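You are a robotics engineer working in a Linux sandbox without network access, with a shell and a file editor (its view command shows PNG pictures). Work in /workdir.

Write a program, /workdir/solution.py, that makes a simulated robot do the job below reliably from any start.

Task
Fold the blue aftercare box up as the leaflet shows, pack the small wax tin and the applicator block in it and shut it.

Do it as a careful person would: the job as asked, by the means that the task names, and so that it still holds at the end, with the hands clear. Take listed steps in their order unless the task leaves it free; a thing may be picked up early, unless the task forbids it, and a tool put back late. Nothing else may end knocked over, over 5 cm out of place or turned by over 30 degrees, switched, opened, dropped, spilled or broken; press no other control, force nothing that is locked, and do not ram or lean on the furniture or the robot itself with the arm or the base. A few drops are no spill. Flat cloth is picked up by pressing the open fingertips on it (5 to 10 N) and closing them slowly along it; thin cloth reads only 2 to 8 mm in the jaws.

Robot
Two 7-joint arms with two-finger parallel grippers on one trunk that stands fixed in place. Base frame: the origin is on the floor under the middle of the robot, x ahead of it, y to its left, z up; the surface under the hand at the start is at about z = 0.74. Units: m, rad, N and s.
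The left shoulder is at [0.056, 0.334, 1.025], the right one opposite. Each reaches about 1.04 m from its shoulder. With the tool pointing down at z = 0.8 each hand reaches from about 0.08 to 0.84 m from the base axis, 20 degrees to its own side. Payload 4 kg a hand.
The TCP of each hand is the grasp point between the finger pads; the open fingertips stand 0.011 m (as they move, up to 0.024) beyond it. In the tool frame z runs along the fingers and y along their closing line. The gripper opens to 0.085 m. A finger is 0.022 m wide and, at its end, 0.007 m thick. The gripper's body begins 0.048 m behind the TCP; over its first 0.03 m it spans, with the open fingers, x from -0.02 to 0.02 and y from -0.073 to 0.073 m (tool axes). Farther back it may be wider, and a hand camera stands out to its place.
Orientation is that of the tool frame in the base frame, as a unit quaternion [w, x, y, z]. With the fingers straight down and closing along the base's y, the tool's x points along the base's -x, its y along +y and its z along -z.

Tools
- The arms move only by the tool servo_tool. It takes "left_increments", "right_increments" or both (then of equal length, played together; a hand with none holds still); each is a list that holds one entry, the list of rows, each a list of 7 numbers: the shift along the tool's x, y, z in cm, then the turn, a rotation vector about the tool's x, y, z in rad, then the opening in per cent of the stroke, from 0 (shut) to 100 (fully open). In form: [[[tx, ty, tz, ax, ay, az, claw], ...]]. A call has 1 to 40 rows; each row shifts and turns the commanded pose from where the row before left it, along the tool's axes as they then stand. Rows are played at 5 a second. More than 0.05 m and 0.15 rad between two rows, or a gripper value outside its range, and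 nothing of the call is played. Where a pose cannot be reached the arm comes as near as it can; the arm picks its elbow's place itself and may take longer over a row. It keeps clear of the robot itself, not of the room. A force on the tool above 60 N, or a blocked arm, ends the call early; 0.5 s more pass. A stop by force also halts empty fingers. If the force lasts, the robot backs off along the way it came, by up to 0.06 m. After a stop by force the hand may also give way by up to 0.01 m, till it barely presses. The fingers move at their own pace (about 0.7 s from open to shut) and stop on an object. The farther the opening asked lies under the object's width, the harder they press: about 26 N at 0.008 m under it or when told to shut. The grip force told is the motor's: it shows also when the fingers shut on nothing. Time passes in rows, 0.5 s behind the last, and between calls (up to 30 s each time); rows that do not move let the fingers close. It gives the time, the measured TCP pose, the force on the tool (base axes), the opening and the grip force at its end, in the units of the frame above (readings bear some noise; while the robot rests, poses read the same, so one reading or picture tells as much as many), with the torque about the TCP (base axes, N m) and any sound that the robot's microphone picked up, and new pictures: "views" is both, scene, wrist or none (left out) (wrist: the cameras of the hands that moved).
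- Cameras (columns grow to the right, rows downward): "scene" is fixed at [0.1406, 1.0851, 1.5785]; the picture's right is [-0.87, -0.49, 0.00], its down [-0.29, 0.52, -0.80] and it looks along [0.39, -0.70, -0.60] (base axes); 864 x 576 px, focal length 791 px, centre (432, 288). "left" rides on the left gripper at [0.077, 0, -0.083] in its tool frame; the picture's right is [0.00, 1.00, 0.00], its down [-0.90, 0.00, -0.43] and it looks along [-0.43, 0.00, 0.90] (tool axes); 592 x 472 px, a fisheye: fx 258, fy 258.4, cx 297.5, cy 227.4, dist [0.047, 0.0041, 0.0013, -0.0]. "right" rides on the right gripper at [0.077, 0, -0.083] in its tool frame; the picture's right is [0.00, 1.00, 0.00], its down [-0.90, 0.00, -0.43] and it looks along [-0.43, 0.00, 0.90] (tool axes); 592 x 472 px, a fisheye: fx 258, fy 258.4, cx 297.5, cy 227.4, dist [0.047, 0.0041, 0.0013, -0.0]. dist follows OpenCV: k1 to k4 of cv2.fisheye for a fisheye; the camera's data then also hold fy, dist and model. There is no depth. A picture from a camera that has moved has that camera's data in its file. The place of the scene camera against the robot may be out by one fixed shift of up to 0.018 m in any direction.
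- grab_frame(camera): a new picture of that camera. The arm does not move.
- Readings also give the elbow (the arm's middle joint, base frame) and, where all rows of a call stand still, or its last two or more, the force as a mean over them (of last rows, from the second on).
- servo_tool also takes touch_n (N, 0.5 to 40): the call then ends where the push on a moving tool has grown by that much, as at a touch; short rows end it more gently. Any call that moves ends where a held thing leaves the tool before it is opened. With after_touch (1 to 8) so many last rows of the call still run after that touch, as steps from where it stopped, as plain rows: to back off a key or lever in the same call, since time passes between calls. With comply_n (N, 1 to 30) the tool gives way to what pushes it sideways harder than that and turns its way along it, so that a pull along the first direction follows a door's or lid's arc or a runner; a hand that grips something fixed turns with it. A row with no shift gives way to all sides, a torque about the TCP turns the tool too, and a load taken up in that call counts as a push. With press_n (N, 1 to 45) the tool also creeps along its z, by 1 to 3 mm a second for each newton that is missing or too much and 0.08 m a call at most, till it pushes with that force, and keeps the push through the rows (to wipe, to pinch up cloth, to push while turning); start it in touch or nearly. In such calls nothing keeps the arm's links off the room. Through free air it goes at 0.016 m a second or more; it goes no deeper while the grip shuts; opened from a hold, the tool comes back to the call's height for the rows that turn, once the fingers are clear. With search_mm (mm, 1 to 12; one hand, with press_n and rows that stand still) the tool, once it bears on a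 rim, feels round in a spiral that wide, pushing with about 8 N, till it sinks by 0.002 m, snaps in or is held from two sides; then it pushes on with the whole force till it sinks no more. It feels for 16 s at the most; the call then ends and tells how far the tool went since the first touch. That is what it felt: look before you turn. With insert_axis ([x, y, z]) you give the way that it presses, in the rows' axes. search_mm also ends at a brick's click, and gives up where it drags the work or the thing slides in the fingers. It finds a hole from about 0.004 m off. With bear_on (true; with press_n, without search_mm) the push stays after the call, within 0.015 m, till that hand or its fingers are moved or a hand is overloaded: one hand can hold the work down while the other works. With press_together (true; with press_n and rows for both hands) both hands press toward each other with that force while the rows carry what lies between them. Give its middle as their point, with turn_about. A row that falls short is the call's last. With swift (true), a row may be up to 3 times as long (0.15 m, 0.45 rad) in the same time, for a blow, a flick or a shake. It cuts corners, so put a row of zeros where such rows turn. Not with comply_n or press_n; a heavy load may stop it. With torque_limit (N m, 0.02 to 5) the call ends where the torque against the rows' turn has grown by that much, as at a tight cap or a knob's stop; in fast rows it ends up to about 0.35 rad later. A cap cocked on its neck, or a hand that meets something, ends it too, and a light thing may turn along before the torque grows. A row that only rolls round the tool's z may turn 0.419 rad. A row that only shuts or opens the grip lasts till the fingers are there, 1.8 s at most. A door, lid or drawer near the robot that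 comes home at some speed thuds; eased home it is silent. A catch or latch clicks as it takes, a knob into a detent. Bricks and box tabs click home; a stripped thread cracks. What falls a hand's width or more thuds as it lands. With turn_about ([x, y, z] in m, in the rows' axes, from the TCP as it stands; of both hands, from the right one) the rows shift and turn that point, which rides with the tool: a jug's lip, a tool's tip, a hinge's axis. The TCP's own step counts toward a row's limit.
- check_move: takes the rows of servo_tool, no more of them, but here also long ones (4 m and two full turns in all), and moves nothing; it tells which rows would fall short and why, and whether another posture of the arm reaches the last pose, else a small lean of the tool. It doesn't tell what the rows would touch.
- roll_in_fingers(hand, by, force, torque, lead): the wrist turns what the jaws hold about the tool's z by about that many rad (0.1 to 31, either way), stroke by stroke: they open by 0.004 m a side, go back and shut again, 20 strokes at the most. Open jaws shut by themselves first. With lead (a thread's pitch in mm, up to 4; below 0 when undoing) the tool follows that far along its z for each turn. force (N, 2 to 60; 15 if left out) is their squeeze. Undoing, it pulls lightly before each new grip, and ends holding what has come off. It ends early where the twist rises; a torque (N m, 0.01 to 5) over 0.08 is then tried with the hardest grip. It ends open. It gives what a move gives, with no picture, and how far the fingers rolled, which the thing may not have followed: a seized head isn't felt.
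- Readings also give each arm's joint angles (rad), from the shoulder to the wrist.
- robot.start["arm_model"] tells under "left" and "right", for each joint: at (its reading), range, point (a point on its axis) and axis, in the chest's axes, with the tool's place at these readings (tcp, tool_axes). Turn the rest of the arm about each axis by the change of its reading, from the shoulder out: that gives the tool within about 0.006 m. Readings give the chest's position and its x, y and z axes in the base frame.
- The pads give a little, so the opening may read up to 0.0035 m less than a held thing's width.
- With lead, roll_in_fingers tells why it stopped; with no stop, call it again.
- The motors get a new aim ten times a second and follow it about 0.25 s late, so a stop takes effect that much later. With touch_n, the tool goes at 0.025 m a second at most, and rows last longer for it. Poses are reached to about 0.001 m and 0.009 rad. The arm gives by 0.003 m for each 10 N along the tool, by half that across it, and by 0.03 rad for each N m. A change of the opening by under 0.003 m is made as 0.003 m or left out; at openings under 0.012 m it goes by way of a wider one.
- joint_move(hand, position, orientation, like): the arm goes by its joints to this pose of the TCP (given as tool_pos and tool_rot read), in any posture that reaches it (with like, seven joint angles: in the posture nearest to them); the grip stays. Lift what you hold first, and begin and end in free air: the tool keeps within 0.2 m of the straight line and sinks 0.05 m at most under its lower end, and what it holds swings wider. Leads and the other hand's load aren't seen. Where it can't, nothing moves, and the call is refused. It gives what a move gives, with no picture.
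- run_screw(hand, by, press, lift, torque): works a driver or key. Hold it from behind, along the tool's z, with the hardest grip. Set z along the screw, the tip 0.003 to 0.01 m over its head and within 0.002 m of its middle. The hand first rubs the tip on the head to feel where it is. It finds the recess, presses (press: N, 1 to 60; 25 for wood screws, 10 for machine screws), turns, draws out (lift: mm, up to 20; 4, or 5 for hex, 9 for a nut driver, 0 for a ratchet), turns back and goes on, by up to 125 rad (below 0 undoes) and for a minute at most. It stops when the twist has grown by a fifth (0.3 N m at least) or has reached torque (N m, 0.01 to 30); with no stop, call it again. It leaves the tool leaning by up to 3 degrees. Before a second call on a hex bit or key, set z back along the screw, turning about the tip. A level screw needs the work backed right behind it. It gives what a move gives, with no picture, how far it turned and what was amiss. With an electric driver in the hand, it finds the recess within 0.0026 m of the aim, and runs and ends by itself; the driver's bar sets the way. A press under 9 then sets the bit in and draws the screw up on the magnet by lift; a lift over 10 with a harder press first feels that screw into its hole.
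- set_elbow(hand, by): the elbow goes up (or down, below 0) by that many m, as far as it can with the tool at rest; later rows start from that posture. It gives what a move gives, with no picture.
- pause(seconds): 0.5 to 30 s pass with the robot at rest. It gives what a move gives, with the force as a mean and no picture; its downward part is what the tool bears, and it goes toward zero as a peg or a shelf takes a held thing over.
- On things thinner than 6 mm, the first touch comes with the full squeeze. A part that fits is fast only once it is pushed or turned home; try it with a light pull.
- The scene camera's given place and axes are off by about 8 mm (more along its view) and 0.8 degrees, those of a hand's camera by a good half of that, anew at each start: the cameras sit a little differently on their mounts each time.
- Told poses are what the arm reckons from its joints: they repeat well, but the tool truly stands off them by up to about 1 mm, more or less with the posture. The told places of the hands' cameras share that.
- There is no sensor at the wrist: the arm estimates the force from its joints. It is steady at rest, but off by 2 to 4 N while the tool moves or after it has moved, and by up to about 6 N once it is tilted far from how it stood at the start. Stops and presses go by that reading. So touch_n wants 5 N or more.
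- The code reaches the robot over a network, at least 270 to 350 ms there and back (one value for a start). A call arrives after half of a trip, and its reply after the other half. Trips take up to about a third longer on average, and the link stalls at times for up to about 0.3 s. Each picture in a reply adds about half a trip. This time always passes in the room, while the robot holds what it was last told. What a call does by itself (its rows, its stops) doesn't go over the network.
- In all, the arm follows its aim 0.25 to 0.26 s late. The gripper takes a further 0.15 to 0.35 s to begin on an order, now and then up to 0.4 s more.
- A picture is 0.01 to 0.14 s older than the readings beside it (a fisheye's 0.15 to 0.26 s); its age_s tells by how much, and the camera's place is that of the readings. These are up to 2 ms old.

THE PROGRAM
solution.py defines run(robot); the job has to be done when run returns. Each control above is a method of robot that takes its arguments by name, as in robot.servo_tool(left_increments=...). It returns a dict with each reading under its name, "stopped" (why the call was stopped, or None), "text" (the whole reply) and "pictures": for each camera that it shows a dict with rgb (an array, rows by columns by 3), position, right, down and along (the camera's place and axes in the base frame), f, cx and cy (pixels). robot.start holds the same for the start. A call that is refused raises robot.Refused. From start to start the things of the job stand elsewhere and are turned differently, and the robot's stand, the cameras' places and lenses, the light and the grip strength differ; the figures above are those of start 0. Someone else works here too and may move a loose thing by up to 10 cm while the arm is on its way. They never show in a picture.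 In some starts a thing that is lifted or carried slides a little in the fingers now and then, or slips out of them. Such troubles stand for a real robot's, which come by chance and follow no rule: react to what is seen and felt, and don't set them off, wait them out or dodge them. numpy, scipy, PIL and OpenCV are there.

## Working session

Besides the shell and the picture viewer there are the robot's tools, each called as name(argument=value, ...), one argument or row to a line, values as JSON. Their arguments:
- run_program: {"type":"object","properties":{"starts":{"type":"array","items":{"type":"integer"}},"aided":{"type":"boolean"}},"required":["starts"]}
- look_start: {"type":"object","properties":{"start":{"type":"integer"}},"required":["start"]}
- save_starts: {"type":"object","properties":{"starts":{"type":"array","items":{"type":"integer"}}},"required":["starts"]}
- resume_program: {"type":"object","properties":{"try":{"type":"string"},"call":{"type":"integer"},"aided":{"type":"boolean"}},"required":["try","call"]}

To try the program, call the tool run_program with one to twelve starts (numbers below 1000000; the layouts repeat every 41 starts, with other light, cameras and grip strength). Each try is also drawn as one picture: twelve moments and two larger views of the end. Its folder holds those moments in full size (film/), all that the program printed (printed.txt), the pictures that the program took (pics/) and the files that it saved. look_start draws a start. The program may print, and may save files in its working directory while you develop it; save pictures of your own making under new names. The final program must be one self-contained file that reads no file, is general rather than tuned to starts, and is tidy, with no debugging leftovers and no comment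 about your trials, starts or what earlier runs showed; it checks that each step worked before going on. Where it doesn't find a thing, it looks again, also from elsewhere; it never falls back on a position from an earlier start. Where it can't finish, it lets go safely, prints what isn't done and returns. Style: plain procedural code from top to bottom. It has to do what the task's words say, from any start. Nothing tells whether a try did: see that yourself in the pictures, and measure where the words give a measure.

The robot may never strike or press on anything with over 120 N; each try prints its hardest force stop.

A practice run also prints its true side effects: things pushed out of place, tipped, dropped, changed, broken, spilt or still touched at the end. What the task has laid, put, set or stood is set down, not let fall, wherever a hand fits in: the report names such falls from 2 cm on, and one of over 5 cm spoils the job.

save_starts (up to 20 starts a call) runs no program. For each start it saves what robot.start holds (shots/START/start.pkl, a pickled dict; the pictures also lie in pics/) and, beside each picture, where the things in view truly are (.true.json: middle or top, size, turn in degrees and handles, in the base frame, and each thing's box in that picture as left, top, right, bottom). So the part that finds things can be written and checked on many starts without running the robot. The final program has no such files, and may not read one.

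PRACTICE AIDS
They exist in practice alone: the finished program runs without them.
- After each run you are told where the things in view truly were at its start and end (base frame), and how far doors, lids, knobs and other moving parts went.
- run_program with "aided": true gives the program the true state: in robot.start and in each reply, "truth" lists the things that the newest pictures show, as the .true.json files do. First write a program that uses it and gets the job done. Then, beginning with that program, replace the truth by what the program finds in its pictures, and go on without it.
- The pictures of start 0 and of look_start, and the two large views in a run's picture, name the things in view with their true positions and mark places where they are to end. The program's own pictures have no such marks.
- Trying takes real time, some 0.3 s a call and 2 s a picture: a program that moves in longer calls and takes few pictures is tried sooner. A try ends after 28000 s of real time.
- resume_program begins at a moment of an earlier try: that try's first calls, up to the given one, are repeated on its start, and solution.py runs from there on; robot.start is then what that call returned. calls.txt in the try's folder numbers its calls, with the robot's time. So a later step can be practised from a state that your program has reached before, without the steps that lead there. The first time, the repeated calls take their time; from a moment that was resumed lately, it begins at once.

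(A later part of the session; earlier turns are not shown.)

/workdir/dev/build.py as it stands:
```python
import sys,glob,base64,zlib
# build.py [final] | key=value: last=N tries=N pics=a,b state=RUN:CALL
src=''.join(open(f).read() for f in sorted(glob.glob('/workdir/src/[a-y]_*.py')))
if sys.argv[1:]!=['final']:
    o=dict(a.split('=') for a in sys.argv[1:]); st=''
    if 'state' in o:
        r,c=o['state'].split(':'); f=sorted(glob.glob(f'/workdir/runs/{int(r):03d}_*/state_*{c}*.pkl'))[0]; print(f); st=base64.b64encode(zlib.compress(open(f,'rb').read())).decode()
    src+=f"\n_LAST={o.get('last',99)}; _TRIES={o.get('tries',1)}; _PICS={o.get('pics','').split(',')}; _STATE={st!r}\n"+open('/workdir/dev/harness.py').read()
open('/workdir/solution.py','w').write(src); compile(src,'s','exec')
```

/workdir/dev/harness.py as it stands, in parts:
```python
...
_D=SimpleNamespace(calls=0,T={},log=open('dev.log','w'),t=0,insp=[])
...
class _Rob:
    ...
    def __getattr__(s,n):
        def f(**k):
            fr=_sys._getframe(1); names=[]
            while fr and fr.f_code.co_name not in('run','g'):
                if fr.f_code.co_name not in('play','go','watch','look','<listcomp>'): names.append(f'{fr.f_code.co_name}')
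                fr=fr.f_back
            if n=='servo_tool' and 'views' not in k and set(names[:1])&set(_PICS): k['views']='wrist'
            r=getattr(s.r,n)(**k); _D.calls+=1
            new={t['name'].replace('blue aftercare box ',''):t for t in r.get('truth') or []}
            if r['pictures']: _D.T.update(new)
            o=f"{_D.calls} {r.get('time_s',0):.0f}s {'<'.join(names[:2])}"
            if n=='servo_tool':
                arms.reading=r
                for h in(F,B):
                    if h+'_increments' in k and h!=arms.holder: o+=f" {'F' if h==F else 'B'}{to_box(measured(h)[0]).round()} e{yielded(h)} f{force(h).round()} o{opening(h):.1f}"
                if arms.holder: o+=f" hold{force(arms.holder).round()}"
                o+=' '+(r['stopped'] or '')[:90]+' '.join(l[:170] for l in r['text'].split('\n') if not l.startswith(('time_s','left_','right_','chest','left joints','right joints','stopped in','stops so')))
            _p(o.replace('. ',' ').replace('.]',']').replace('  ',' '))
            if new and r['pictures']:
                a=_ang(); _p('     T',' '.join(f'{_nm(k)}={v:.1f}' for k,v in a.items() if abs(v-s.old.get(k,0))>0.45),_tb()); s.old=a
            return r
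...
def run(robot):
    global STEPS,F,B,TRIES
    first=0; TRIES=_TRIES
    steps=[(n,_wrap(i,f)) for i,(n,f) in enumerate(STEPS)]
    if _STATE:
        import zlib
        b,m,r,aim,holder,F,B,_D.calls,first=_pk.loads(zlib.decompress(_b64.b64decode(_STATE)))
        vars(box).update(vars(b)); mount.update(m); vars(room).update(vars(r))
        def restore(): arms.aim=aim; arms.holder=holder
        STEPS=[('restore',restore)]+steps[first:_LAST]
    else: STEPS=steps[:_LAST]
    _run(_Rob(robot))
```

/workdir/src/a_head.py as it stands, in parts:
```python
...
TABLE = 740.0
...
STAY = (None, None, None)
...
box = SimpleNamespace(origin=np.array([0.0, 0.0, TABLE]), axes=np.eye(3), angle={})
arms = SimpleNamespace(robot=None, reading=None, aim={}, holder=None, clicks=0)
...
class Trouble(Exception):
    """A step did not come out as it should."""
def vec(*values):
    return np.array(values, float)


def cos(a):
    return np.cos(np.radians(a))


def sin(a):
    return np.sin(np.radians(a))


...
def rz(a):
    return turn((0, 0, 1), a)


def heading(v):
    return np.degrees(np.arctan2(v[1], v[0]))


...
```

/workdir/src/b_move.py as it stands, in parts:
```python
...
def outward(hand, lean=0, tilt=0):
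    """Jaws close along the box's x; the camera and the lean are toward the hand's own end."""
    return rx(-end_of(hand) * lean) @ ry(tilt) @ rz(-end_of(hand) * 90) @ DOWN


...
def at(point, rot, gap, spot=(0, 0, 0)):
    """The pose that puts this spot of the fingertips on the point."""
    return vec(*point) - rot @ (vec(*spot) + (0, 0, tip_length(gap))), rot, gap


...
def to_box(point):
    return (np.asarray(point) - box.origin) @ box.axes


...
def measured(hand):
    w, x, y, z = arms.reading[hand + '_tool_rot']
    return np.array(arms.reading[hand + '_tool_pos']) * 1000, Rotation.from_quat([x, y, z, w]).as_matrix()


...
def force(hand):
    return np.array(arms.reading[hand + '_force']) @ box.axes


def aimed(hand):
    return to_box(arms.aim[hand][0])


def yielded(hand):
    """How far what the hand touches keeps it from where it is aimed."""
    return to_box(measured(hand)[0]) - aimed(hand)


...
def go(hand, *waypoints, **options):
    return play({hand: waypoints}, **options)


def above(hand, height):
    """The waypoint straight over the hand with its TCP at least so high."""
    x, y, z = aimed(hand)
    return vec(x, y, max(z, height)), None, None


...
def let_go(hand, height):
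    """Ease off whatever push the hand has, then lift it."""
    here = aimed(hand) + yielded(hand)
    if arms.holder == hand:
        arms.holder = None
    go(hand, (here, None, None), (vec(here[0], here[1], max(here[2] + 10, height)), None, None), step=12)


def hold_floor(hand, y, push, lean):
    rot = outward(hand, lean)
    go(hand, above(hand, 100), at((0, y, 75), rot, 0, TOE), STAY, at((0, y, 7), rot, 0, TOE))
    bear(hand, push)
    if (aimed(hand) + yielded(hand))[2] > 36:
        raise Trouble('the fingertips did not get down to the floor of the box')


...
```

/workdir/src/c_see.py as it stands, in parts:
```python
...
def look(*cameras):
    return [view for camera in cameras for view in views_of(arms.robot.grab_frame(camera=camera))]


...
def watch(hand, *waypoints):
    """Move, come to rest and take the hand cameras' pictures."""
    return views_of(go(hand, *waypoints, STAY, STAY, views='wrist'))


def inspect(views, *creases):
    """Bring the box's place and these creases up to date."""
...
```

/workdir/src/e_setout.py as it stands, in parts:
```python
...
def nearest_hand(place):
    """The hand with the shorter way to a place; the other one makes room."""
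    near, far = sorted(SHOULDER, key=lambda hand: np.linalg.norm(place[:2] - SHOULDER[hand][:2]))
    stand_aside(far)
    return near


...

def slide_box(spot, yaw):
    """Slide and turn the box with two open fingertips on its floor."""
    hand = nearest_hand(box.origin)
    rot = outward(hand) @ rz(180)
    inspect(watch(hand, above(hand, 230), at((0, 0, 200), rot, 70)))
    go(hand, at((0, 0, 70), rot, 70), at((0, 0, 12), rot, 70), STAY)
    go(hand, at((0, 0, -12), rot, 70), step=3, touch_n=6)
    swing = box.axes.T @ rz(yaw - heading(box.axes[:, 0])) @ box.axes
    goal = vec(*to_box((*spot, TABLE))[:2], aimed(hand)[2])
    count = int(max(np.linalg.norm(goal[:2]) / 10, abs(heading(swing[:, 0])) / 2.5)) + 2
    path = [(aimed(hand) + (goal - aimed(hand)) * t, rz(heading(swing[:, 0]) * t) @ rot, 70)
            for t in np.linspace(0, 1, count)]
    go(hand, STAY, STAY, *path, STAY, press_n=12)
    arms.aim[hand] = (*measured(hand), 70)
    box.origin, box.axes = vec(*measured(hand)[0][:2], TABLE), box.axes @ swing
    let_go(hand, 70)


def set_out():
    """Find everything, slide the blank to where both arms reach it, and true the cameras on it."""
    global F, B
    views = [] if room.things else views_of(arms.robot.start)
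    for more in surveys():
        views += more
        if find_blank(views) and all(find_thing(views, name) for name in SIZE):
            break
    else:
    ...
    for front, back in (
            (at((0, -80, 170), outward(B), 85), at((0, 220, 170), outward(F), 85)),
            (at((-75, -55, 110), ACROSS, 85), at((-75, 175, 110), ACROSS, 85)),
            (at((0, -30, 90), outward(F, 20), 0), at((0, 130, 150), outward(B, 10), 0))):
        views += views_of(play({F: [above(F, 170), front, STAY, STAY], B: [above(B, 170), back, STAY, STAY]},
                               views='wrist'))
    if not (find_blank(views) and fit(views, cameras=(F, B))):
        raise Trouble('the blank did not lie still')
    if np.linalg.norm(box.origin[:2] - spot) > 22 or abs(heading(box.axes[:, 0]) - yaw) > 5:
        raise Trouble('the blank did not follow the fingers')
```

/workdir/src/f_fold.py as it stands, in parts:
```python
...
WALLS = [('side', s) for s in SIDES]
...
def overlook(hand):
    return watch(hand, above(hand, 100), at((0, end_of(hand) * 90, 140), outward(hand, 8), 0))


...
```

View /workdir/start0/pics/000_scene.png

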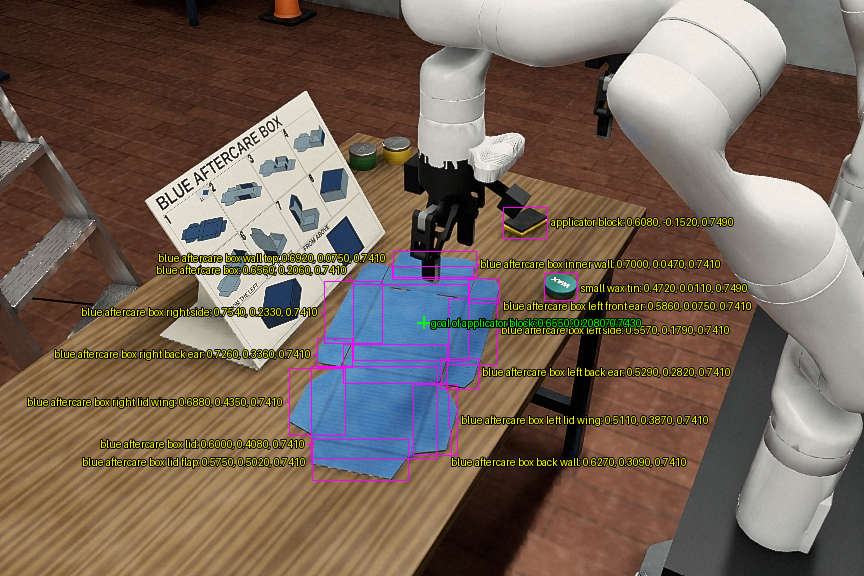

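```bash
cd /workdir && ls runs | tail -3 && cat runs/055*/dev.log | cut -c1-220
```

```text
053_start26
054_start26
055_start3
== set_out at call 0 [0. 0.] 0.0
1 4s surveys<set_out F[ 500 -110 291] e[ 0 0 -0] f[-1 -1 0] o85.3 B[470 329 291] e[-0.2 -0.6 -0.2] f[-0 1 2] o85.3 
     T  box[661. 158.   1.] 5.0d t0
   SEE tin [ 598. -146.] (array([-4.,  5.]), 9, 0.749, 0)
   SEE block [ 792. -206.] (array([-13.,   0.]), 1, 0.749, 0)
2 10s stand_aside<nearest_hand F[-377 -580 277] e[ 1.3 -0  0.3] f[-2 -0 -0] o60.5 
3 13s slide_box<set_out B[ -0 -1 215] e[-0.5 -0.6 -0.4] f[-1 0 3] o70.4 
     T  box[ 6.2 -3.   1. ] -0.2d t0
   SEE box[7.1 4.9 1. ] -1.7d t0 
4 16s slide_box<set_out B[-0 0 26] e[-0.3 0 -0.7] f[-0 -1 2] o70.4 
5 18s slide_box<set_out B[-1 0 19] e[-0.5 0.2 16.4] f[-1 -1 3] o70.4 stopped in row 6 (left hand): the force on the tool changed by as much as was asked; the c
6 22s slide_box<set_out B[-119 -11  18] e[ 5.5 -0.9 -1.2] f[ 3 -1 12] o71.7 
7 23s let_go<slide_box B[-5 -0 35] e[ -5.3 -0.3 -34.8] f[-0 -0 3] o70.4 stopped in row 4 (left hand): the held thing left the tool; the commanded pose is now the 
8 25s let_go<slide_box B[ 0 0 70] e[0.4 0.1 0 ] f[-0 -1 2] o70.4 
9 30s set_out F[ 1 -81 180] e[ 1.3 -0.6 -0.9] f[-1 -1 1] o85.3 B[ 0 220 182] e[ 0.4 -0.3 0.7] f[-0 -0 2] o85.3 
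     T  box[29.   7.2  2. ] -3.0d t0
10 34s set_out F[-74 -55 120] e[ 1.1 -0.5 -0.5] f[ 0 -1 1] o85.3 B[-75 176 121] e[0.4 0.6 0.3] f[-1 0 2] o85.3 
     T  box[29.   7.2  2. ] -3.0d t0
11 39s set_out F[ 1 -39 112] e[ 1 -1.1 -1 ] f[0 0 2] o0.0 B[ 0 134 174] e[ 0.3 0.1 -0 ] f[ 1 -0 2] o0.0 
     T  box[29.   7.2  2. ] -3.0d t0
== TROUBLE the blank did not follow the fingers
12 43s let_go<clear_hands B[-33 125 184] e[ 0 -0  0.3] f[-1 -1 1] o0.0 
13 44s clear_hands B[-33 135 242] e[-0.1 0.4 -0.3] f[ 1 -1 2] o0.0 
14 45s clear_hands B[-33 135 242] e[ 0.1 0 -0.8] f[ 1 -1 2] o0.0 
15 46s let_go<clear_hands F[-25 -50 120] e[ 0.8 -1 -1.2] f[-0 0 1] o0.0 
16 48s clear_hands F[-24 -70 177] e[ 1 -1 -1.2] f[-1 1 -0] o0.0 
17 49s clear_hands F[-24 -70 177] e[ 1 -0.9 -1.3] f[-1 1 -0] o0.0 
```

```bash
cd /workdir && python3 - <<'E'
import re
p='src/e_setout.py'; s=open(p).read()
a=s.index('def slide_box'); b=s.index('def set_out')
s=s[:a]+'''def slide_box(spot, yaw):
    """Slide and turn the box with two open fingertips on its floor."""
    hand = nearest_hand(box.origin)
    rot = outward(hand) @ rz(180)
    for _ in range(4):
        inspect(watch(hand, above(hand, 200), at((0, 0, 200), rot, 70)))
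        way = to_box((*spot, TABLE))
        swing = heading(rz(yaw)[:, 0] @ box.axes)
        if np.linalg.norm(way) < 12 and abs(swing) < 3:
            return
        go(hand, at((0, 0, 70), rot, 70), at((0, 0, 12), rot, 70), STAY)
        go(hand, at((0, 0, -12), rot, 70), step=3, touch_n=6)
        count = int(max(np.linalg.norm(way) / 8, abs(swing) / 2)) + 2
        path = [(aimed(hand) + way * t, rz(swing * t) @ rot, 70) for t in np.linspace(0, 1, count)]
        go(hand, *[STAY] * 5, *path, STAY, press_n=18)
        arms.aim[hand] = (*measured(hand), 70)
        box.origin, box.axes = vec(*measured(hand)[0][:2], TABLE), box.axes @ rz(swing)
        let_go(hand, 40)
    raise Trouble('the box does not follow the fingers')


'''+s[b:]
s=s.replace('''    if np.linalg.norm(box.origin[:2] - spot) > 22 or abs(heading(box.axes[:, 0]) - yaw) > 5:
        raise Trouble('the blank did not follow the fingers')
''','')
open(p,'w').write(s)
E
python3 dev/build.py tries=1
```

```text
(no output)
```

run_program(
  starts=[3],
  aided=true,
)

```text
start 3: the program ran to its end; ended at 136 s after 45 calls; force stops 0; side effects: none; picture: runs/056_start3/film.png
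truly, at the start (base frame, m): blue aftercare box middle [0.661, 0.158, 0.741], turned 5.0 degrees; small wax tin middle [0.602, -0.151, 0.749], turned 171.0 degrees; blue aftercare box inside top [0.661, 0.16, 0.743], turned 5.0 degrees; applicator block middle [0.805, -0.206, 0.749], turned -46.0 degrees; blue aftercare box left back ear middle [0.549, 0.255, 0.741], turned to 0.0 degrees (shut 90.0, open 0.0); blue aftercare box left side middle [0.559, 0.149, 0.741], turned to -0.0 degrees (shut 90.0, open 0.0); blue aftercare box left lid wing middle [0.55, 0.361, 0.741], turned to 0.0 degrees (shut 90.0, open 0.0); blue aftercare box back wall middle [0.651, 0.265, 0.741], turned to -0.0 degrees (shut 90.0, open 0.0); blue aftercare box left front ear middle [0.569, 0.042, 0.741], turned to -0.0 degrees (shut 90.0, open 0.0); blue aftercare box lid middle [0.642, 0.366, 0.741], turned to 0.0 degrees (shut 90.0, open 0.0); blue aftercare box front wall middle [0.67, 0.051, 0.741], turned to -0.0 degrees (shut 90.0, open 0.0); blue aftercare box inner wall middle [0.676, -0.006, 0.741], turned to 0.0 degrees (shut 90.0, open 0.0); blue aftercare box right back ear middle [0.753, 0.273, 0.741], turned to 0.0 degrees (shut 90.0, open 0.0); blue aftercare box wall top middle [0.673, 0.022, 0.741], turned to -0.0 degrees (shut 90.0, open 0.0); blue aftercare box right side middle [0.762, 0.167, 0.741], turned to -0.0 degrees (shut 90.0, open 0.0); blue aftercare box lid flap middle [0.633, 0.463, 0.741], turned to 0.0 degrees (shut 90.0, open 0.0)
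truly, at the end (base frame, m): blue aftercare box middle [0.546, 0.13, 0.742], turned -6.0 degrees; small wax tin middle [0.602, -0.151, 0.749], turned 171.0 degrees; blue aftercare box inside top [0.546, 0.131, 0.743], turned -6.0 degrees; applicator block middle [0.805, -0.206, 0.749], turned -46.0 degrees; blue aftercare box right side middle [0.631, 0.121, 0.766], turned to 69.8 degrees (shut 90.0, open 0.0); blue aftercare box front wall middle [0.535, 0.023, 0.742], turned to 0.0 degrees (shut 90.0, open 0.0); blue aftercare box right front ear middle [0.621, 0.014, 0.765], turned to -1.1 degrees (shut 90.0, open 0.0); blue aftercare box wall top middle [0.533, -0.006, 0.742], turned to -0.0 degrees (shut 90.0, open 0.0); blue aftercare box left side middle [0.445, 0.14, 0.742], turned to 1.3 degrees (shut 90.0, open 0.0); blue aftercare box left front ear middle [0.434, 0.033, 0.742], turned to 0.0 degrees (shut 90.0, open 0.0); blue aftercare box inner wall middle [0.53, -0.034, 0.742], turned to -0.0 degrees (shut 90.0, open 0.0); blue aftercare box back wall middle [0.557, 0.236, 0.741], turned to -0.0 degrees (shut 90.0, open 0.0); blue aftercare box right back ear middle [0.642, 0.227, 0.765], turned to -1.1 degrees (shut 90.0, open 0.0); blue aftercare box left back ear middle [0.456, 0.246, 0.742], turned to 0.0 degrees (shut 90.0, open 0.0); blue aftercare box lid middle [0.567, 0.338, 0.741], turned to 0.0 degrees (shut 90.0, open 0.0); blue aftercare box right lid wing middle [0.659, 0.332, 0.742], turned to 0.0 degrees (shut 90.0, open 0.0)
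truly, parts that move: blue aftercare box left back ear turns from 90 (shut) to 0 (open) degrees: 0 at the start, 0 to 0 on the way, 0 at the end; blue aftercare box left side turns from 90 (shut) to 0 (open) degrees: -0 at the start, -0 to 1.3 on the way, 1.3 at the end; blue aftercare box left lid wing turns from 90 (shut) to 0 (open) degrees: 0 at the start, 0 to 0 on the way, 0 at the end; blue aftercare box back wall turns from 90 (shut) to 0 (open) degrees: -0 at the start, -0 to -0 on the way, -0 at the end; blue aftercare box left front ear turns from 90 (shut) to 0 (open) degrees: -0 at the start, -0 to -0 on the way, 0 at the end; blue aftercare box lid turns from 90 (shut) to 0 (open) degrees: 0 at the start, 0 to 0 on the way, 0 at the end; blue aftercare box front wall turns from 90 (shut) to 0 (open) degrees: -0 at the start, -0 to 0.1 on the way, 0 at the end; blue aftercare box inner wall turns from 90 (shut) to 0 (open) degrees: 0 at the start, 0 to 0 on the way, -0 at the end
Trying to fold up the sides: a side does not stand
Not done: fold up the sides; fold in the back ears; fold in the front ears; raise the front wall; roll the front wall over and lock it; raise the back wall; fold the wings; fold the flap; pack the tin; pack the block; shut the lid
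```

```bash
cd /workdir && cat runs/056*/dev.log | cut -c1-200
```

```text
== set_out at call 0 [0. 0.] 0.0
1 4s surveys<set_out F[ 500 -110 291] e[ 0 0 -0] f[-1 -1 0] o85.3 B[470 329 291] e[-0.2 -0.6 -0.2] f[-0 1 2] o85.3 
     T  box[661. 158.   1.] 5.0d t0
   SEE tin [ 598. -146.] (array([-4.,  5.]), 9, 0.749, 0)
   SEE block [ 792. -206.] (array([-13.,   0.]), 1, 0.749, 0)
2 10s stand_aside<nearest_hand F[-374 -583 278] e[0.6 0.2 0.7] f[-1 -1 -0] o60.5 
3 13s slide_box<set_out B[ -1 -0 215] e[-0.7 -0.3 -0.2] f[-1 0 3] o70.4 
     T  box[ 5.  -3.5  1. ] 0.3d t0
   SEE box[7.2 4.8 1. ] -1.1d t0 
4 16s slide_box<set_out B[-0 0 27] e[-0  0.4 -0.3] f[-0 -1 2] o70.4 
5 18s slide_box<set_out B[ 0 0 20] e[ 0.1 0.3 16.5] f[ 0 -1 3] o70.4 stopped in row 6 (left hand): the force on the tool changed by as much as was asked; the c
6 23s slide_box<set_out B[-117 -12  18] e[ 7.2 -1.4 -1.4] f[ 7 0 18] o72.1 
7 25s let_go<slide_box B[-7 0 28] e[ -7.1  0 -11.9] f[-0 -1 4] o69.7 stopped in row 3 (left hand): the held thing left the tool; the commanded pose is now the 
8 26s let_go<slide_box B[-0 -0 40] e[-0.1 -0.4 -0.4] f[-0 -0 2] o69.7 
9 28s slide_box<set_out B[ -0  0 215] e[-0  0.1 0.3] f[-1 -1 1] o69.7 
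     T  box[24.2  6.   2. ] -2.0d t0
   SEE box[6.9 3.7 2. ] -1.1d t0 
10 31s slide_box<set_out B[-1 0 26] e[-0.6 0.5 -0.5] f[ 0 -1 3] o69.7 
11 33s slide_box<set_out B[ 0 0 20] e[ 0  0.2 16.6] f[ 0 -2 4] o69.7 stopped in row 6 (left hand): the force on the tool changed by as much as was asked; the c
12 36s slide_box<set_out B[-17 -3 18] e[ 7.4 -0 -1.7] f[ 6 2 19] o72.1 
13 37s let_go<slide_box B[-7 0 29] e[ -7.2  0.3 -10.8] f[-1 -1 2] o69.7 stopped in row 3 (left hand): the held thing left the tool; the commanded pose is now the 
14 39s let_go<slide_box B[ 0 0 40] e[0.3 0.2 0.1] f[ 0 -1 2] o69.7 
15 41s slide_box<set_out B[ 0 -0 215] e[ 0.1 -0.3 0.1] f[ 0 -0 3] o69.7 
     T  box[6.3 3.9 2. ] -2.0d t0
   SEE box[2.5 5.9 2. ] -1.8d t0 
16 46s set_out F[ 1 -81 180] e[ 0.7 -0.5 -0.8] f[-2 -1 1] o85.3 B[ 1 220 180] e[ 0.6 -0.1 -0.5] f[ 0 -1 4] o85.3 
     T  box[2.5 5.9 2. ] -1.8d t0
17 50s set_out F[-74 -55 120] e[ 0.7 -0.3 -0.8] f[-1 -0 1] o85.3 B[-75 174 120] e[ 0.5 -0.6 -0.6] f[ 1 -1 2] o85.3 
     T  box[2.5 5.9 2. ] -1.8d t0
18 56s set_out F[ 0 -39 111] e[ 0.3 -1.2 -1.2] f[-1 -1 0] o0.0 B[ 0 134 173] e[ 0.3 -0.5 -0.3] f[-0 -0 2] o0.0 
     T  box[2.5 5.9 2. ] -1.8d t0
== fold_sides at call 18 [546.  131.8] -5.5 [-1.6 -0.9 11.4  0.4  0.3  0.2] [-1.3  4.  -8.3 -0.1  0.2 -0.3]
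19 60s hold_floor<fold_sides F[ 1 -8 32] e[ 0.7 -1.3 -0.8] f[-0 0 0] o0.0 
20 63s bear<hold_floor F[-0 -8 29] e[ 4.1 3.7 19.7] f[-3 -1 27] o0.0 
21 64s bear<hold_floor F[-0 -8 29] e[ 6.2 4.7 22.2] f[-0 2 28] o0.0 
22 66s overlook<fold_sides B[ -0 93 164] e[-0.2 -0.3 0 ] f[ 1 -0 2] o0.0 hold[-0 2 28] 
     T  box[ 0.  -0.8  1. ] -0.5d t0
   SEE box[ 0.1 -0.9  1. ] -0.4d t0 s- 0/0 s+ -0/0
23 70s fold_side<fold_sides B[-117  41 115] e[ 0.1 -0.3 0.3] f[-0 -1 2] o40.1 hold[-0 1 28] 
24 72s lift_edge<fold_side B[-117  12  25] e[0.6 0.2 3.3] f[-1 -2 9] o40.5 hold[-0 2 28] 
25 76s lift_edge<fold_side B[-109  11  25] e[-13.3 -0.3 -2.1] f[-20  3  7] o42.5 hold[ 0 2 28] 
26 80s lift_edge<fold_side B[-68 12 69] e[-0.4 0.7 -0.3] f[-1 -2 2] o40.1 hold[ 2 0 29] 
27 83s fold_side<fold_sides B[-120  47  95] e[-0.8 0.4 -0 ] f[ 1 -1 2] o40.1 hold[ 2 0 29] 
28 85s fold_side<fold_sides B[-145  47  32] e[-0.1 -0.4 -0.4] f[0 1 2] o0.0 hold[ 2 0 29] 
29 92s fold_side<fold_sides B[-106  47  58] e[-0.8 0.1 -0.4] f[ 1 -1 3] o0.0 hold[ 2 0 29] 
30 95s overlook<fold_sides B[ 1 93 163] e[ 1 -0.8 -1 ] f[ 1 -0 4] o0.0 hold[ 2 0 29] 
     T s-=1.3 box[ 6.2 -2.3  1. ] -1.4d t0
   SEE box[ 0.1 -0.6  1. ] -0.9d t0 s- 1/1 s+ 0/0
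31 99s fold_side<fold_sides B[118 42 113] e[ 0.5 0.2 -1.3] f[-1 -0 2] o40.1 hold[ 2 0 29] 
32 102s lift_edge<fold_side B[121 11 26] e[ 3.5 -0.7 4.5] f[ 1 1 10] o40.5 hold[ 2 0 29] 
33 106s lift_edge<fold_side B[103 13 27] e[7.3 1.6 1.9] f[13 -1 3] o41.5 hold[-1 -2 31] 
34 110s lift_edge<fold_side B[68 13 75] e[5.7 1.8 6 ] f[6 1 9] o40.8 hold[-2 -2 31] 
35 112s fold_side<fold_sides B[120 46 94] e[ 0.8 -0.5 -0.9] f[-1 -1 1] o40.1 hold[-2 -2 31] 
36 114s fold_side<fold_sides B[145 46 32] e[ 0.4 -0.7 -0.7] f[ 0 -1 4] o0.0 hold[-2 -2 31] 
37 121s fold_side<fold_sides B[106 47 58] e[ 0.2 -0.7 -0.7] f[-0 -1 2] o0.0 hold[-2 -2 31] 
38 124s overlook<fold_sides B[ 1 93 163] e[ 0.5 -0.1 -1.1] f[ 1 -0 2] o0.0 hold[-2 -2 31] 
     T s+=69.8 e+-=-1.1 e++=-1.1 box[-5.  -0.2  1. ] 0.1d t0
   SEE box[ 1.3 -0.5  1. ] -0.7d t0 s- 1/1 s+ 69/70
39 127s let_go<fold_sides F[-2 -9 39] e[ 0 -1.1 -1 ] f[-1 0 0] o0.0 
== TROUBLE a side does not stand
40 129s let_go<clear_hands B[ 10 92 171] e[ 0.7 -0.6 -1.7] f[-1 -1 2] o0.0 
41 131s clear_hands B[ 9 101 231] e[ 0 -0.1 -0.9] f[ 0 -1 2] o0.0 
42 132s clear_hands B[ 9 101 230] e[ 0.1 -0.4 -1.3] f[ 0 -2 2] o0.0 
43 133s let_go<clear_hands F[ -2 -11 48] e[-0.2 -1.5 -1.3] f[-1 1 1] o0.0 
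44 135s clear_hands F[ -1 -39 101] e[ 0.4 -1.1 -0.9] f[-1 0 -0] o0.0 
45 136s clear_hands F[ -1 -38 148] e[ 0.2 -0.9 -1.7] f[-1 1 2] o0.0 
```

```bash
cd /workdir && cat dev/lib2.py | head -120
```

```text
import numpy as np, time, pickle
from scipy.spatial.transform import Rotation as Rot
np.set_printoptions(precision=1, suppress=True, linewidth=200)
S = {}; A={}
F,B='right','left'
def quat_R(q): return Rot.from_quat([q[1],q[2],q[3],q[0]]).as_matrix()
def rx(a): return Rot.from_euler('x',a,degrees=True).as_matrix()
def ry(a): return Rot.from_euler('y',a,degrees=True).as_matrix()
def rz(a): return Rot.from_euler('z',a,degrees=True).as_matrix()
def cos(a): return np.cos(np.radians(a))
def sin(a): return np.sin(np.radians(a))
DOWN=np.diag([-1.,1,-1]); N=(None,None,None)
def V(*a): return np.array(a,float)
def init(robot):
    S['robot']=robot; S['last']=robot.start
    for h in('left','right'):
        S[h]=(*meas(h),min(85,robot.start[h+'_opening']*1000))
    if not update(robot.start): see('left','right','scene')
def meas(h):
    r=S['last']; return np.array(r[h+'_tool_pos'])*1000,quat_R(r[h+'_tool_rot'])
def update(r):
    T={x['name'].replace('blue aftercare box ',''):x for x in r.get('truth') or []}; S.setdefault('T',{}).update(T)
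    old=dict(A); new={(''.join(w[0] for w in n.split()) if n!='lid' else n):t['now'] for n,t in T.items() if 'now' in t}; A.update(new)
    b=T.get('blue aftercare box')
    if b: S['c']=V(b['centre'][0],b['centre'][1],0.74)*1000; S['B']=rz(b['yaw'])
    if T and (old!=A): print('     ',' '.join(f"{k}={v:.1f}" for k,v in sorted(new.items()) if abs(v-old.get(k,0))>0.15),b and f"box={b['centre']} {b['yaw']} t{b['tilt']}")
    return b
def see(*cams):
    for c in cams: update(S['robot'].grab_frame(camera=c))
def tipz(g):
    s0=0.12; f=lambda s:np.sqrt(1-s*s)
    return 24-13*(f(s0)-f(s0+g/85*0.535))/(f(s0)-f(s0+0.535))
def at(pt,R,g,tp=(0,0,0)):
    return (V(*pt)-R@(V(*tp)+[0,0,tipz(g)]),R,g)
def now(h):
    p,R,g=S[h]; return S['B'].T@(p-S['c']),S['B'].T@R,g
def shifted(h,d,g=None): return (now(h)[0]+V(*d),None,g)
def line(h,wps,step,turn):
    p,R,c=now(h); out=[]
    for w in wps:
        q,Q,d=w
        q=p if q is None else np.array(q); Q=R if Q is None else Q; d=c if d is None else d
        rv=Rot.from_matrix(R.T@Q).as_rotvec()
        n=max(1,int(np.ceil(max(np.linalg.norm(q-p)/step,np.linalg.norm(rv)/turn)-1e-6)))
        for i in range(1,n+1): out.append((S['c']+S['B']@(p+(q-p)*i/n),S['B']@R@Rot.from_rotvec(rv*i/n).as_matrix(),d))
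        p,R,c=q,Q,d
    return out
def play(paths,tag='',step=35,turn=0.14,views=None,only=None,**kw):
    paths={h:line(h,v,step,turn) for h,v in paths.items()}
    n=max(len(v) for v in paths.values())
    paths={h:v+[v[-1]]*(n-len(v)) for h,v in paths.items()}
    for i in range(0,n,40):
        a=dict(kw)
        for h,v in paths.items():
            p,R,_=S[h]; rows=[]
            for q,Q,c in v[i:i+40]:
                rows.append([*map(float,R.T@(q-p)/10),*map(float,Rot.from_matrix(R.T@Q).as_rotvec()),float(np.clip(c/0.85,0,100))]); p,R=q,Q
            a[h+'_increments']=[rows]; S[h]=(p,R,c)
        if views and i+40>=n: a['views']=views
        r=S['last']=S['robot'].servo_tool(**a)
        S.setdefault('log',[]).append({h:(S[h][0],S[h][1],*meas(h),r[h+'_joint angles'],r.get(h+'_mean force') or r[h+'_force'],r[h+'_ft_torque']) for h in('left','right')}); pickle.dump(S['log'],open('log.pkl','wb'))
        extra=[l for l in r['text'].split('\n') if not l.startswith(('time_s','left_','right_','chest','left joints','right joints','stopped in','stops so'))]
        if extra: print('   !!',' | '.join(extra)[:400])
        short=any('short' in l or 'as near' in l for l in extra)
        if r['stopped'] or short: break
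    for h in paths:
        p,R=meas(h); o='left' if h=='right' else 'right'
        if only and h!=only: pass
        elif tag not in('pre','hold','bear','letgo','close','rel') or np.linalg.norm(r[h+'_force'])>6 and tag!='bear' or r['stopped']: print(f"[{tag}] {r['time_s']:.0f}s {h[0]} {S['B'].T@(p-S['c'])} e{S['B'].T@(p-S[h][0])} {np.degrees(Rot.from_matrix(R.T@S[h][1]).magnitude()):.1f}d F{np.round(S['B'].T@np.array(r[h+'_force']))} o{r[h+'_opening']*1000:.1f} oF{np.round(S['B'].T@np.array(r[o+'_force']))}",(r['stopped'] or '')[:160])
        if short or r['stopped']: S[h]=(p,R,S[h][2])
        elif 'press_n' in kw: S[h]=(V(*S[h][0][:2],p[2]),*S[h][1:])
    if short or r['stopped'] and not kw.get('touch_n'): raise SystemExit
    if views: update(r)
    return r
def go(h,*wps,**kw): return play({h:wps,**({S['holder']:[N]} if S.get('holder') not in(None,h) else {})},only=h,**kw)
def force(h): return S['B'].T@np.array(S['last'][h+'_force'])
def mbox(h): return S['B'].T@(meas(h)[0]-S['c'])
def bear(h,f):
    v=meas(h)[0][:2]-V(60,334 if h=='left' else -334); d=np.linalg.norm(v)
    ax=S['B'].T@V(*(-v/d*0.33),-1); f0=force(h)
    k=1/(0.25+1.3e-6*d*d); dz=min(f/k,26/np.linalg.norm(ax)); f=dz*k
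    p=now(h)[0]-[0,0,4]
    go(h,(p,None,None),(p+ax*dz*0.8,None,None),N,step=4,tag='bear1')
    e=force(h)-f0; q=now(h)[0]+V(e[0]/1.45,e[1]/1.45,0)+ax*(f-e[2])/k; m=mbox(h)
    q=m+(q-m)*min(1,27/np.linalg.norm(q-m))
    go(h,(q,None,None),N,step=4,tag='bear2'); S['holder']=h
def sync(h): S[h]=(*meas(h),S[h][2])
def letgo(h,up=30):
    p=mbox(h); S['holder']=None
    res=np.linalg.norm(now(h)[0]-p)<1
    if res: p=p+[0,0,22]
    go(h,(p,None,None),(p+[0,0,up],None,None),N,step=10,tag='letgo2')
    if res: sync(h)
YF=rz(-270)@DOWN; YB=rz(270)@DOWN
# F at YF: tool +x = -y, tool +y = -x.  B at YB: tool +x = +y, tool +y = +x

def END(h): return -1 if h==F else 1
def Y(h,lean=0,side=0): return rx(-END(h)*lean)@ry(side)@(YF if h==F else YB)
def start_pose():
    play({B:[at((-40,160,200),rz(90)@DOWN,50),at((-40,160,200),rz(180)@DOWN,50),at((-60,150,150),Y(B,18),50)],
          F:[at((-40,-220,200),rz(-90)@DOWN,0),at((-40,-220,200),rz(-180)@DOWN,0),at((0,-100,120),Y(F,28),0)]},tag='pre')
def hold(h,x,y,f=32,lean=28):
    go(h,at((x,y,70),Y(h,lean),0,(11,0,0)),at((x,y,7),Y(h,lean),0,(11,0,0)),tag='hold'); bear(h,f)
def side(h,s,dwell=50):
    e=END(h); g=50; R=Y(h,18,6*s); tp=(11,e*s*g/2,0); y=15*e; push=12; z0=0.7
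    go(h,at((s*100,e*90,90),R,g,tp),at((s*135,y+e*20,70),R,g,tp),at((s*135,y,15),R,g,tp),tag='pre')
    def arc(a,r): return at((s*(76.5+(51-r)*cos(a)),y,z0+(51-r)*sin(a)),R,g,tp)
    go(h,at((s*132,y,z0),R,g,tp),N,at((s*(127.5-push),y,z0),R,g,tp),N,*[arc(a,push-max(0,a-40)/8) for a in np.arange(4,77,4)],N,step=5,tag='arc')
    go(h,at((s*135,y,52),R,g,tp),at((s*135,e*50,70),R,g,tp),step=10,tag='rel',views='wrist')
    R=Y(h,20,12*s); tp=(11,-e*s*7,0); y=e*50
    def arc(a,r): return at((s*(76.5+r*cos(a)+1.5*sin(a)),y,1.5+r*sin(a)-1.5*cos(a)),R,0,tp)
    go(h,at((s*133,y,60),R,0,tp),N,at((s*133,y,8),R,0,tp),step=20,tag='close')
    go(h,*[arc(a,37) for a in range(20,161,10)],N,N,step=10,tag='bend')
    for i in range(2): S['robot'].pause(seconds=dwell/2)
    go(h,*[arc(a,37) for a in range(150,69,-10)],at((s*100,e*70,90),R,0,tp),step=15,tag='rel',views='wrist')
def ear(h,s,amax):
    e=END(h); R=Y(h,10); z=16; r=45
    def pt(a,z=z,off=0):
        u=V(-s*sin(a),e*cos(a)); n=V(s*cos(a),e*sin(a))
        c=V(s*76.5,e*78.2)+u*r+n*(off+1.5+8*abs(n[0])+11*abs(n[1]))
```

```bash
cd /workdir && sed -n 120,170p dev/lib2.py; cat dev/e6.py; for r in runs/0{04,05,06,07,08,09,10,11,20,21,22}_*; do echo $r; grep -h -o -E "\b(ls|rs)=[0-9.]+" $r/printed.txt | tr '\n' ' '; echo; done
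```

```text
        c=V(s*76.5,e*78.2)+u*r+n*(off+1.5+8*abs(n[0])+11*abs(n[1]))
        return at((*c,z),R,0)
    a0=A[('l' if s<0 else 'r')+('f' if e<0 else 'b')+'e']-20
    go(h,(V(*now(h)[0][:2],max(now(h)[0][2],95)),None,0),pt(a0,70),pt(a0),step=25,tag='pre')
    go(h,*[pt(a) for a in np.linspace(a0,amax,20)],N,N,step=12,tag='ear',views='wrist')
    go(h,*[pt(a) for a in np.linspace(amax,65,8)],pt(65,70),step=15,tag='rel',views='wrist')

XF=rz(-180)@DOWN
def wait(t):
    while t>0: S['robot'].pause(seconds=max(0.5,min(30,t))); t-=30
def wing(s,amax=175,dwell=20):
    h=B; e=1; g=40; R=Y(h,18,6*s); tp=(11,e*s*g/2,0); y=225; push=13; z0=0.7; L=39.5; x0=72
    go(h,at((s*100,300,90),R,g,tp),at((s*119,y+20,70),R,g,tp),at((s*119,y,15),R,g,tp),tag='pre')
    lift(h,R,g,tp,V(s*111.5,y),V(-s,0),L,75)
    go(h,at((s*119,y,42),R,g,tp),at((s*119,252,60),R,g,tp),step=10,tag='rel',views='wrist')
    R=Y(h,20,12*s); tp=(11,-e*s*7,0); y=252
    def arc(a,r): return at((s*(x0+r*cos(a)+1.5*sin(a)),y,1.5+r*sin(a)-1.5*cos(a)),R,0,tp)
    go(h,at((s*118,y,50),R,0,tp),N,at((s*118,y,7),R,0,tp),step=20,tag='close')
    go(h,*[arc(a,28 if a<130 else 28+(a-130)/8) for a in np.linspace(20,amax,16)],N,N,step=10,tag='bend',views='wrist')
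    wait(dwell)
    go(h,*[arc(a,30) for a in range(160,69,-15)],at((s*100,270,90),R,0,tp),step=15,tag='rel',views='wrist')
def endflap(amax=175,dwell=20):
    h=B; g=40; R=rx(-6)@XF; tp=(0,-g/2,0); z0=0.7; push=13; L=42; y0=285.6
    go(h,at((0,335,90),rx(-6)@rz(225)@DOWN,g),at((0,335,70),R,g,tp),at((0,335,12),R,g,tp),tag='pre')
    def arc(a,r): return at((0,y0+(L-r)*cos(a),z0+(L-r*0.6)*sin(a)),R,g,tp)
    go(h,at((0,332,z0),R,g,tp),N,arc(0,push),N,*[arc(a,push-max(0,a-30)/6) for a in np.arange(5,76,5)],N,step=5,tag='arc',views='wrist')
    go(h,at((0,325,50),R,g,tp),at((0,335,60),R,g,tp),step=10,tag='rel',views='wrist')
    R=rx(-22)@XF; tp=(0,7,0)
    def arc(a,r): return at((0,y0+r*cos(a)+1.5*sin(a),1.5+r*sin(a)-1.5*cos(a)),R,0,tp)
    go(h,at((0,333,50),R,0,tp),N,at((0,333,8),R,0,tp),step=20,tag='close')
    go(h,*[arc(a,30 if a<130 else 30+(a-130)/8) for a in np.linspace(20,amax,16)],N,N,step=10,tag='bend',views='wrist')
    wait(dwell)
    go(h,*[arc(a,32) for a in range(amax-10,49,-10)],at((0,310,90),R,0,tp),step=15,tag='rel',views='wrist')

def lift(h,R,g,tp,E,n,L,amax,P=12):
    z0=0.6; d=4
    go(h,at((*(E-5*n),z0),R,g,tp),N,step=5,tag='in')
    out=(S['B']@V(*n,0))[0]
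    for d in (7,14):
        z0+=out*0.9
        go(h,at((*(E+d*n),z0),R,g,tp),N,step=4,tag='in')
    give=(now(h)[0]-mbox(h))[:2]@n+1.5; H=E+(d-give+L)*n
    def arc(a):
        r=give*(1-max(0,a-30)/80)
        return at((*(H-n*(L-r)*cos(a)+n*3*min(1,a/30)),z0+min(a/3,4)-max(0,a-20)/10+(L-r)*sin(a)),R,g,tp)
    go(h,*[arc(a) for a in np.arange(5,amax+1,5)],N,step=5,tag='arc',views='wrist')
def run(robot):
    init(robot); start_pose()
    hold(F,0,-5,35)
    side(B,-1); side(B,1)
    letgo(F,10); hold(F,0,-40,30,22)
    ear(B,1,160); ear(B,-1,160)
    letgo(F,80); go(F,at((0,-120,90),Y(F,10),0))
    hold(B,0,40,30,22)
    ear(F,-1,150); ear(F,1,150)
    see('scene','left')
runs/004_start7

runs/005_start7
ls=0 rs=0 ls=0 rs=0 ls=0 rs=0 ls=0 rs=0 
runs/006_start7
ls=0 rs=0 ls=1 rs=0 ls=1 rs=0 ls=1 rs=0 ls=1 rs=0 
runs/007_start7
ls=0 rs=0 ls=1 rs=0 ls=1 rs=0 ls=1 rs=0 ls=1 rs=0 
runs/008_start7
ls=0 rs=0 ls=0 rs=0 ls=0 rs=0 ls=1 rs=0 ls=1 rs=0 
runs/009_start7
ls=1 rs=0 ls=1 rs=0 ls=1 rs=0 ls=1 rs=0 
runs/010_start7
ls=5 rs=0 ls=1 rs=0 ls=1 rs=0 
runs/011_start7
ls=0 rs=0 ls=17 rs=0 ls=2 rs=0 ls=2 rs=0 ls=2 rs=0 
runs/020_start26
ls=32 ls=88 ls=88 rs=32 ls=88 rs=86 ls=88 rs=79 ls=88 rs=79 ls=80 rs=79 ls=80 rs=79 ls=92 rs=79 ls=88 rs=79 ls=88 rs=92 ls=88 rs=86 ls=88 rs=86 ls=88 rs=86 
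runs/021_start26
ls=80 rs=79 ls=83 rs=79 ls=80 rs=79 ls=80 rs=79 ls=80 rs=78 ls=80 rs=78 ls=80 rs=78 ls=80 rs=78 
runs/022_start26
ls=80 rs=78 ls=80 rs=78 ls=80 rs=78 ls=80 rs=78 ls=80 rs=78 ls=80 rs=78 ls=80 rs=78 ls=80 rs=78 ls=80 rs=78 ls=80 rs=78 
```

```bash
cd /workdir && head -40 runs/020_*/printed.txt | cut -c1-200; ls runs/056*/film | head -20
```

```text
       box=[0.497, 0.126, 0.741] -11.0 t0
[pre] 8s l [-59.8 155.7 168.6] e[ 0.2 -0.1  0.6] 0.3d F[-1.  1. -1.] o50.4 oF[-2.  1. -1.] 
[pre] 8s r [  -0.1 -110.7  141.2] e[-0.1  0.5  0. ] 0.1d F[-2.  1. -1.] o0.0 oF[-1.  1. -1.] 
[hold] 10s r [ 0.4 -6.3 34.9] e[0.4 0.2 1.5] 0.2d F[-2.  1. -2.] o0.0 oF[-1.  0. -0.] 
[bear] 12s r [ 0.1 -5.1 28.3] e[ 0.1  1.5 -5.1] 0.8d F[ -9. -10.  35.] o0.0 oF[-1.  0. -1.] 
[bear2] 14s r [-0.3 -5.5 28.3] e[6.1 8.3 0. ] 2.1d F[-0.  1. 34.] o0.0 oF[-1.  0. -0.] 
[pre] 17s l [-112.4   11.1   39.5] e[-0.3 -0.1  0.7] 0.1d F[-1.  1. -1.] o50.4 oF[-0.  1. 34.] 
[arc] 24s l [-70.   10.6  71.8] e[-5.9 -0.5  5.1] 1.2d F[-11.   2.  13.] o52.8 oF[ 0.  1. 33.] 
[rel] 27s l [-112.5   46.2   94.9] e[-0.4  0.   1.1] 0.2d F[-1. -0. -1.] o50.4 oF[-0.  1. 34.] 
      ls=32 box=[0.498, 0.127, 0.741] -11.0 t0
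[close] 29s l [-144.9   46.5   33. ] e[-0.1 -0.7  0.5] 0.4d F[-1.  1. -0.] o0.0 oF[-0.  1. 34.] 
[bend] 33s l [-56.4  46.7  47.3] e[-2.4 -0.5  7.3] 0.2d F[-8.  2. 13.] o0.0 oF[ 0.  1. 34.] 
[rel] 89s l [-112.6   67.2  115.2] e[-0.7 -0.   0.7] 0.3d F[-0.  1.  0.] o0.0 oF[ 1.  1. 34.] 
      lbe=-13 lfe=-13 ls=88 box=[0.499, 0.127, 0.741] -12.0 t0
[pre] 92s l [112.8  10.5  39.3] e[ 0.7 -0.7  0.5] 0.1d F[ 0. -0. -2.] o50.0 oF[ 1.  1. 33.] 
[arc] 98s l [68.7 11.3 72.6] e[4.6 0.2 5.9] 1.1d F[ 5. -0.  5.] o51.2 oF[-0.  1. 34.] 
[rel] 102s l [111.8  45.4  93.7] e[-0.3 -0.7 -0.1] 0.1d F[-0. -0. -1.] o50.0 oF[-0.  1. 34.] 
      lbe=-13 lfe=-13 ls=88 rs=32 box=[0.497, 0.127, 0.741] -11.0 t0
[close] 104s l [144.7  46.1  32.5] e[-0.2 -1.1  0. ] 0.2d F[-1. -0. -1.] o0.0 oF[-0.  1. 34.] 
[bend] 109s l [57.4 46.8 48.7] e[ 3.3 -0.4  8.7] 0.7d F[ 2.  1. 12.] o0.0 oF[-0.  1. 34.] 
[rel] 164s l [111.8  67.4 114.9] e[-0.   0.2  0.4] 0.3d F[-2.  1. -1.] o0.0 oF[-1.  0. 34.] 
      lbe=-13 lfe=-13 ls=88 rbe=-9 rfe=-9 rs=86 box=[0.497, 0.127, 0.741] -11.0 t0
[letgo] 165s r [-0.4 -5.6 28.5] e[  0.5   0.9 -10. ] 0.6d F[-6. -9. 25.] o0.0 oF[-2.  0. -1.] 
[hold] 167s r [  1.5 -36.7  28.5] e[ 1.5  2.1 -4.9] 0.6d F[-7. -9. 34.] o0.0 oF[-1.  0. -1.] 
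[bear] 169s r [  1.5 -36.6  28.5] e[ 1.5  2.2 -4.9] 0.6d F[-5. -7. 30.] o0.0 oF[-1. -0. -1.] 
[bear2] 171s r [  1.3 -36.9  28.5] e[5.1 6.6 0. ] 1.4d F[ 0.  1. 28.] o0.0 oF[-1. -0. -1.] 
[pre] 173s l [110.1 114.2  39.2] e[-0.3 -0.7 -0.4] 0.3d F[-1.  1.  0.] o0.0 oF[-1. -1. 31.] 
[ear] 178s l [48.2 43.5 40.2] e[-0.9 -1.   0.6] 0.3d F[-2.  0.  1.] o0.0 oF[-1. -1. 31.] 
      lbe=-13 lfe=-13 ls=88 rbe=156 rfe=-9 rs=79 box=[0.497, 0.126, 0.741] -11.0 t0
[rel] 182s l [ 41.2 114.5  94.1] e[-0.8 -0.4  0.5] 0.2d F[ 0.  1. -2.] o0.0 oF[-1. -1. 30.] 
      lbe=-13 lfe=-13 ls=88 rbe=83 rfe=-9 rs=79 box=[0.497, 0.126, 0.741] -11.0 t0
[pre] 185s l [-113.3  112.3   40. ] e[-0.2  0.2  0.4] 0.2d F[-0.  1. -1.] o0.0 oF[-1. -1. 31.] 
[ear] 191s l [-50.2  44.   40.5] e[-1.1 -0.4  0.9] 0.2d F[-1.  1. -0.] o0.0 oF[-1. -1. 31.] 
      lbe=159 lfe=-13 ls=80 rbe=83 rfe=-9 rs=79 box=[0.497, 0.126, 0.741] -11.0 t0
[rel] 194s l [-43.2 114.8  95.1] e[-1.2 -0.1  1.5] 0.2d F[-0. -0. -2.] o0.0 oF[-1. -2. 32.] 
      lbe=84 lfe=-13 ls=80 rbe=83 rfe=-9 rs=79 box=[0.497, 0.126, 0.741] -11.0 t0
[letgo] 196s r [  1.3 -35.3  87.2] e[  0.1   0.4 -21.3] 0.1d F[-1.  1. -1.] o0.0 oF[-1. -0. -2.] 
[] 198s r [  -0.2 -124.6   92.4] e[ -0.2  -0.5 -21.2] 0.1d F[-1. -0.  0.] o0.0 oF[-1. -0. -2.] 
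[hold] 200s l [-0.  39.  33.8] e[-0.   0.2  0.4] 0.1d F[-1.  1. -0.] o0.0 oF[-1. -0. -0.] 
[bear] 202s l [-0.3 38.8 28.4] e[-0.3 -0.  -5. ] 0.1d F[-9.  3. 29.] o0.0 oF[-1. -0.  0.] 
00_0s.png
01_10s.png
02_23s.png
03_36s.png
04_46s.png
05_63s.png
06_70s.png
07_83s.png
08_99s.png
09_112s.png
10_129s.png
11_136s.png
```

```bash
cd /workdir && python3 - <<'E'
p='dev/harness.py'; s=open(p).read()
s=s.replace('''o+=f" hold{force(arms.holder).round()}"''','''o+=f" hold{to_box(measured(arms.holder)[0])[:2]}{force(arms.holder).round()}"''')
s=s.replace('''STEPS=[('restore',restore)]+steps[first:_LAST]''','''STEPS=[('restore',restore)]+([('experiment',experiment)] if 'experiment' in globals() else steps[first:_LAST])''')
s+='''
def peek(*c): look(*(c or (B,)))
def mark(name='mark',i=0): _pk.dump((box,mount,room,arms.aim,arms.holder,F,B,_D.calls,i),open(f'state_{_D.calls:03d}_{name}.pkl','wb'))
'''
open(p,'w').write(s)
p='dev/build.py'; s=open(p).read()
s=s.replace('''open('/workdir/dev/harness.py').read()
''','''open('/workdir/dev/harness.py').read()
    if 'exp' in o: src+=open(f"/workdir/dev/{o['exp']}.py").read()
''')
open(p,'w').write(s)
E
cat > dev/x1.py <<'E'
def experiment():
    hold_floor(F, -5, 35, 28)
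    inspect(overlook(B), *WALLS)
    s=-1
    rot, spot = outward(B, 18, 6 * s), (11, 20 * s, 0)
    go(B, at((s * 135, 45, 90), rot, 40, spot))
    mark()
    hand=B; edge=vec(s * 127.5, 15); inward=vec(-s, 0); length=51; angle=75; push=14
    def pad(inset, height):
        return at((*(edge + inset * inward), height), rot, 40, spot)
    go(hand, pad(-8, 65), pad(-8, 10), STAY, pad(-8, 3), pad(-8, -3), STAY, STAY, step=25)
    level = np.clip(yielded(hand)[2] - 3, -1, 1.5) + 0.6
    dig = (box.axes @ (*inward, 0))[0] * push / 8
    go(hand, pad(-8, level + 1), pad(-4, level), STAY, step=3.5)
    for d in (0,4,8,11,14): go(hand, pad(d, level+dig*d/14), STAY, step=3.5)
    peek()
    give = np.clip(-yielded(hand)[:2] @ inward + 1.5, 3, push + 5)
    for a in (1,2,3,4,5,7,10,15,20):
        radius = length - give * (1 - max(0, a - 30) / 80)
        go(hand,pad(push - give + length - radius * cos(a) + min(3, a / 10), level + dig + min(a / 3, 4) - max(0, a - 20) / 10 + radius * sin(a)),STAY,views='wrist')
E
sed -i 's/{to_box(measured(h)\[0\]).round()} e/{to_box(measured(h)[0])} e/' dev/harness.py
python3 dev/build.py state=56:fold_sides exp=x1
```

```text
/workdir/runs/056_start3/state_018_fold_sides.pkl
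```

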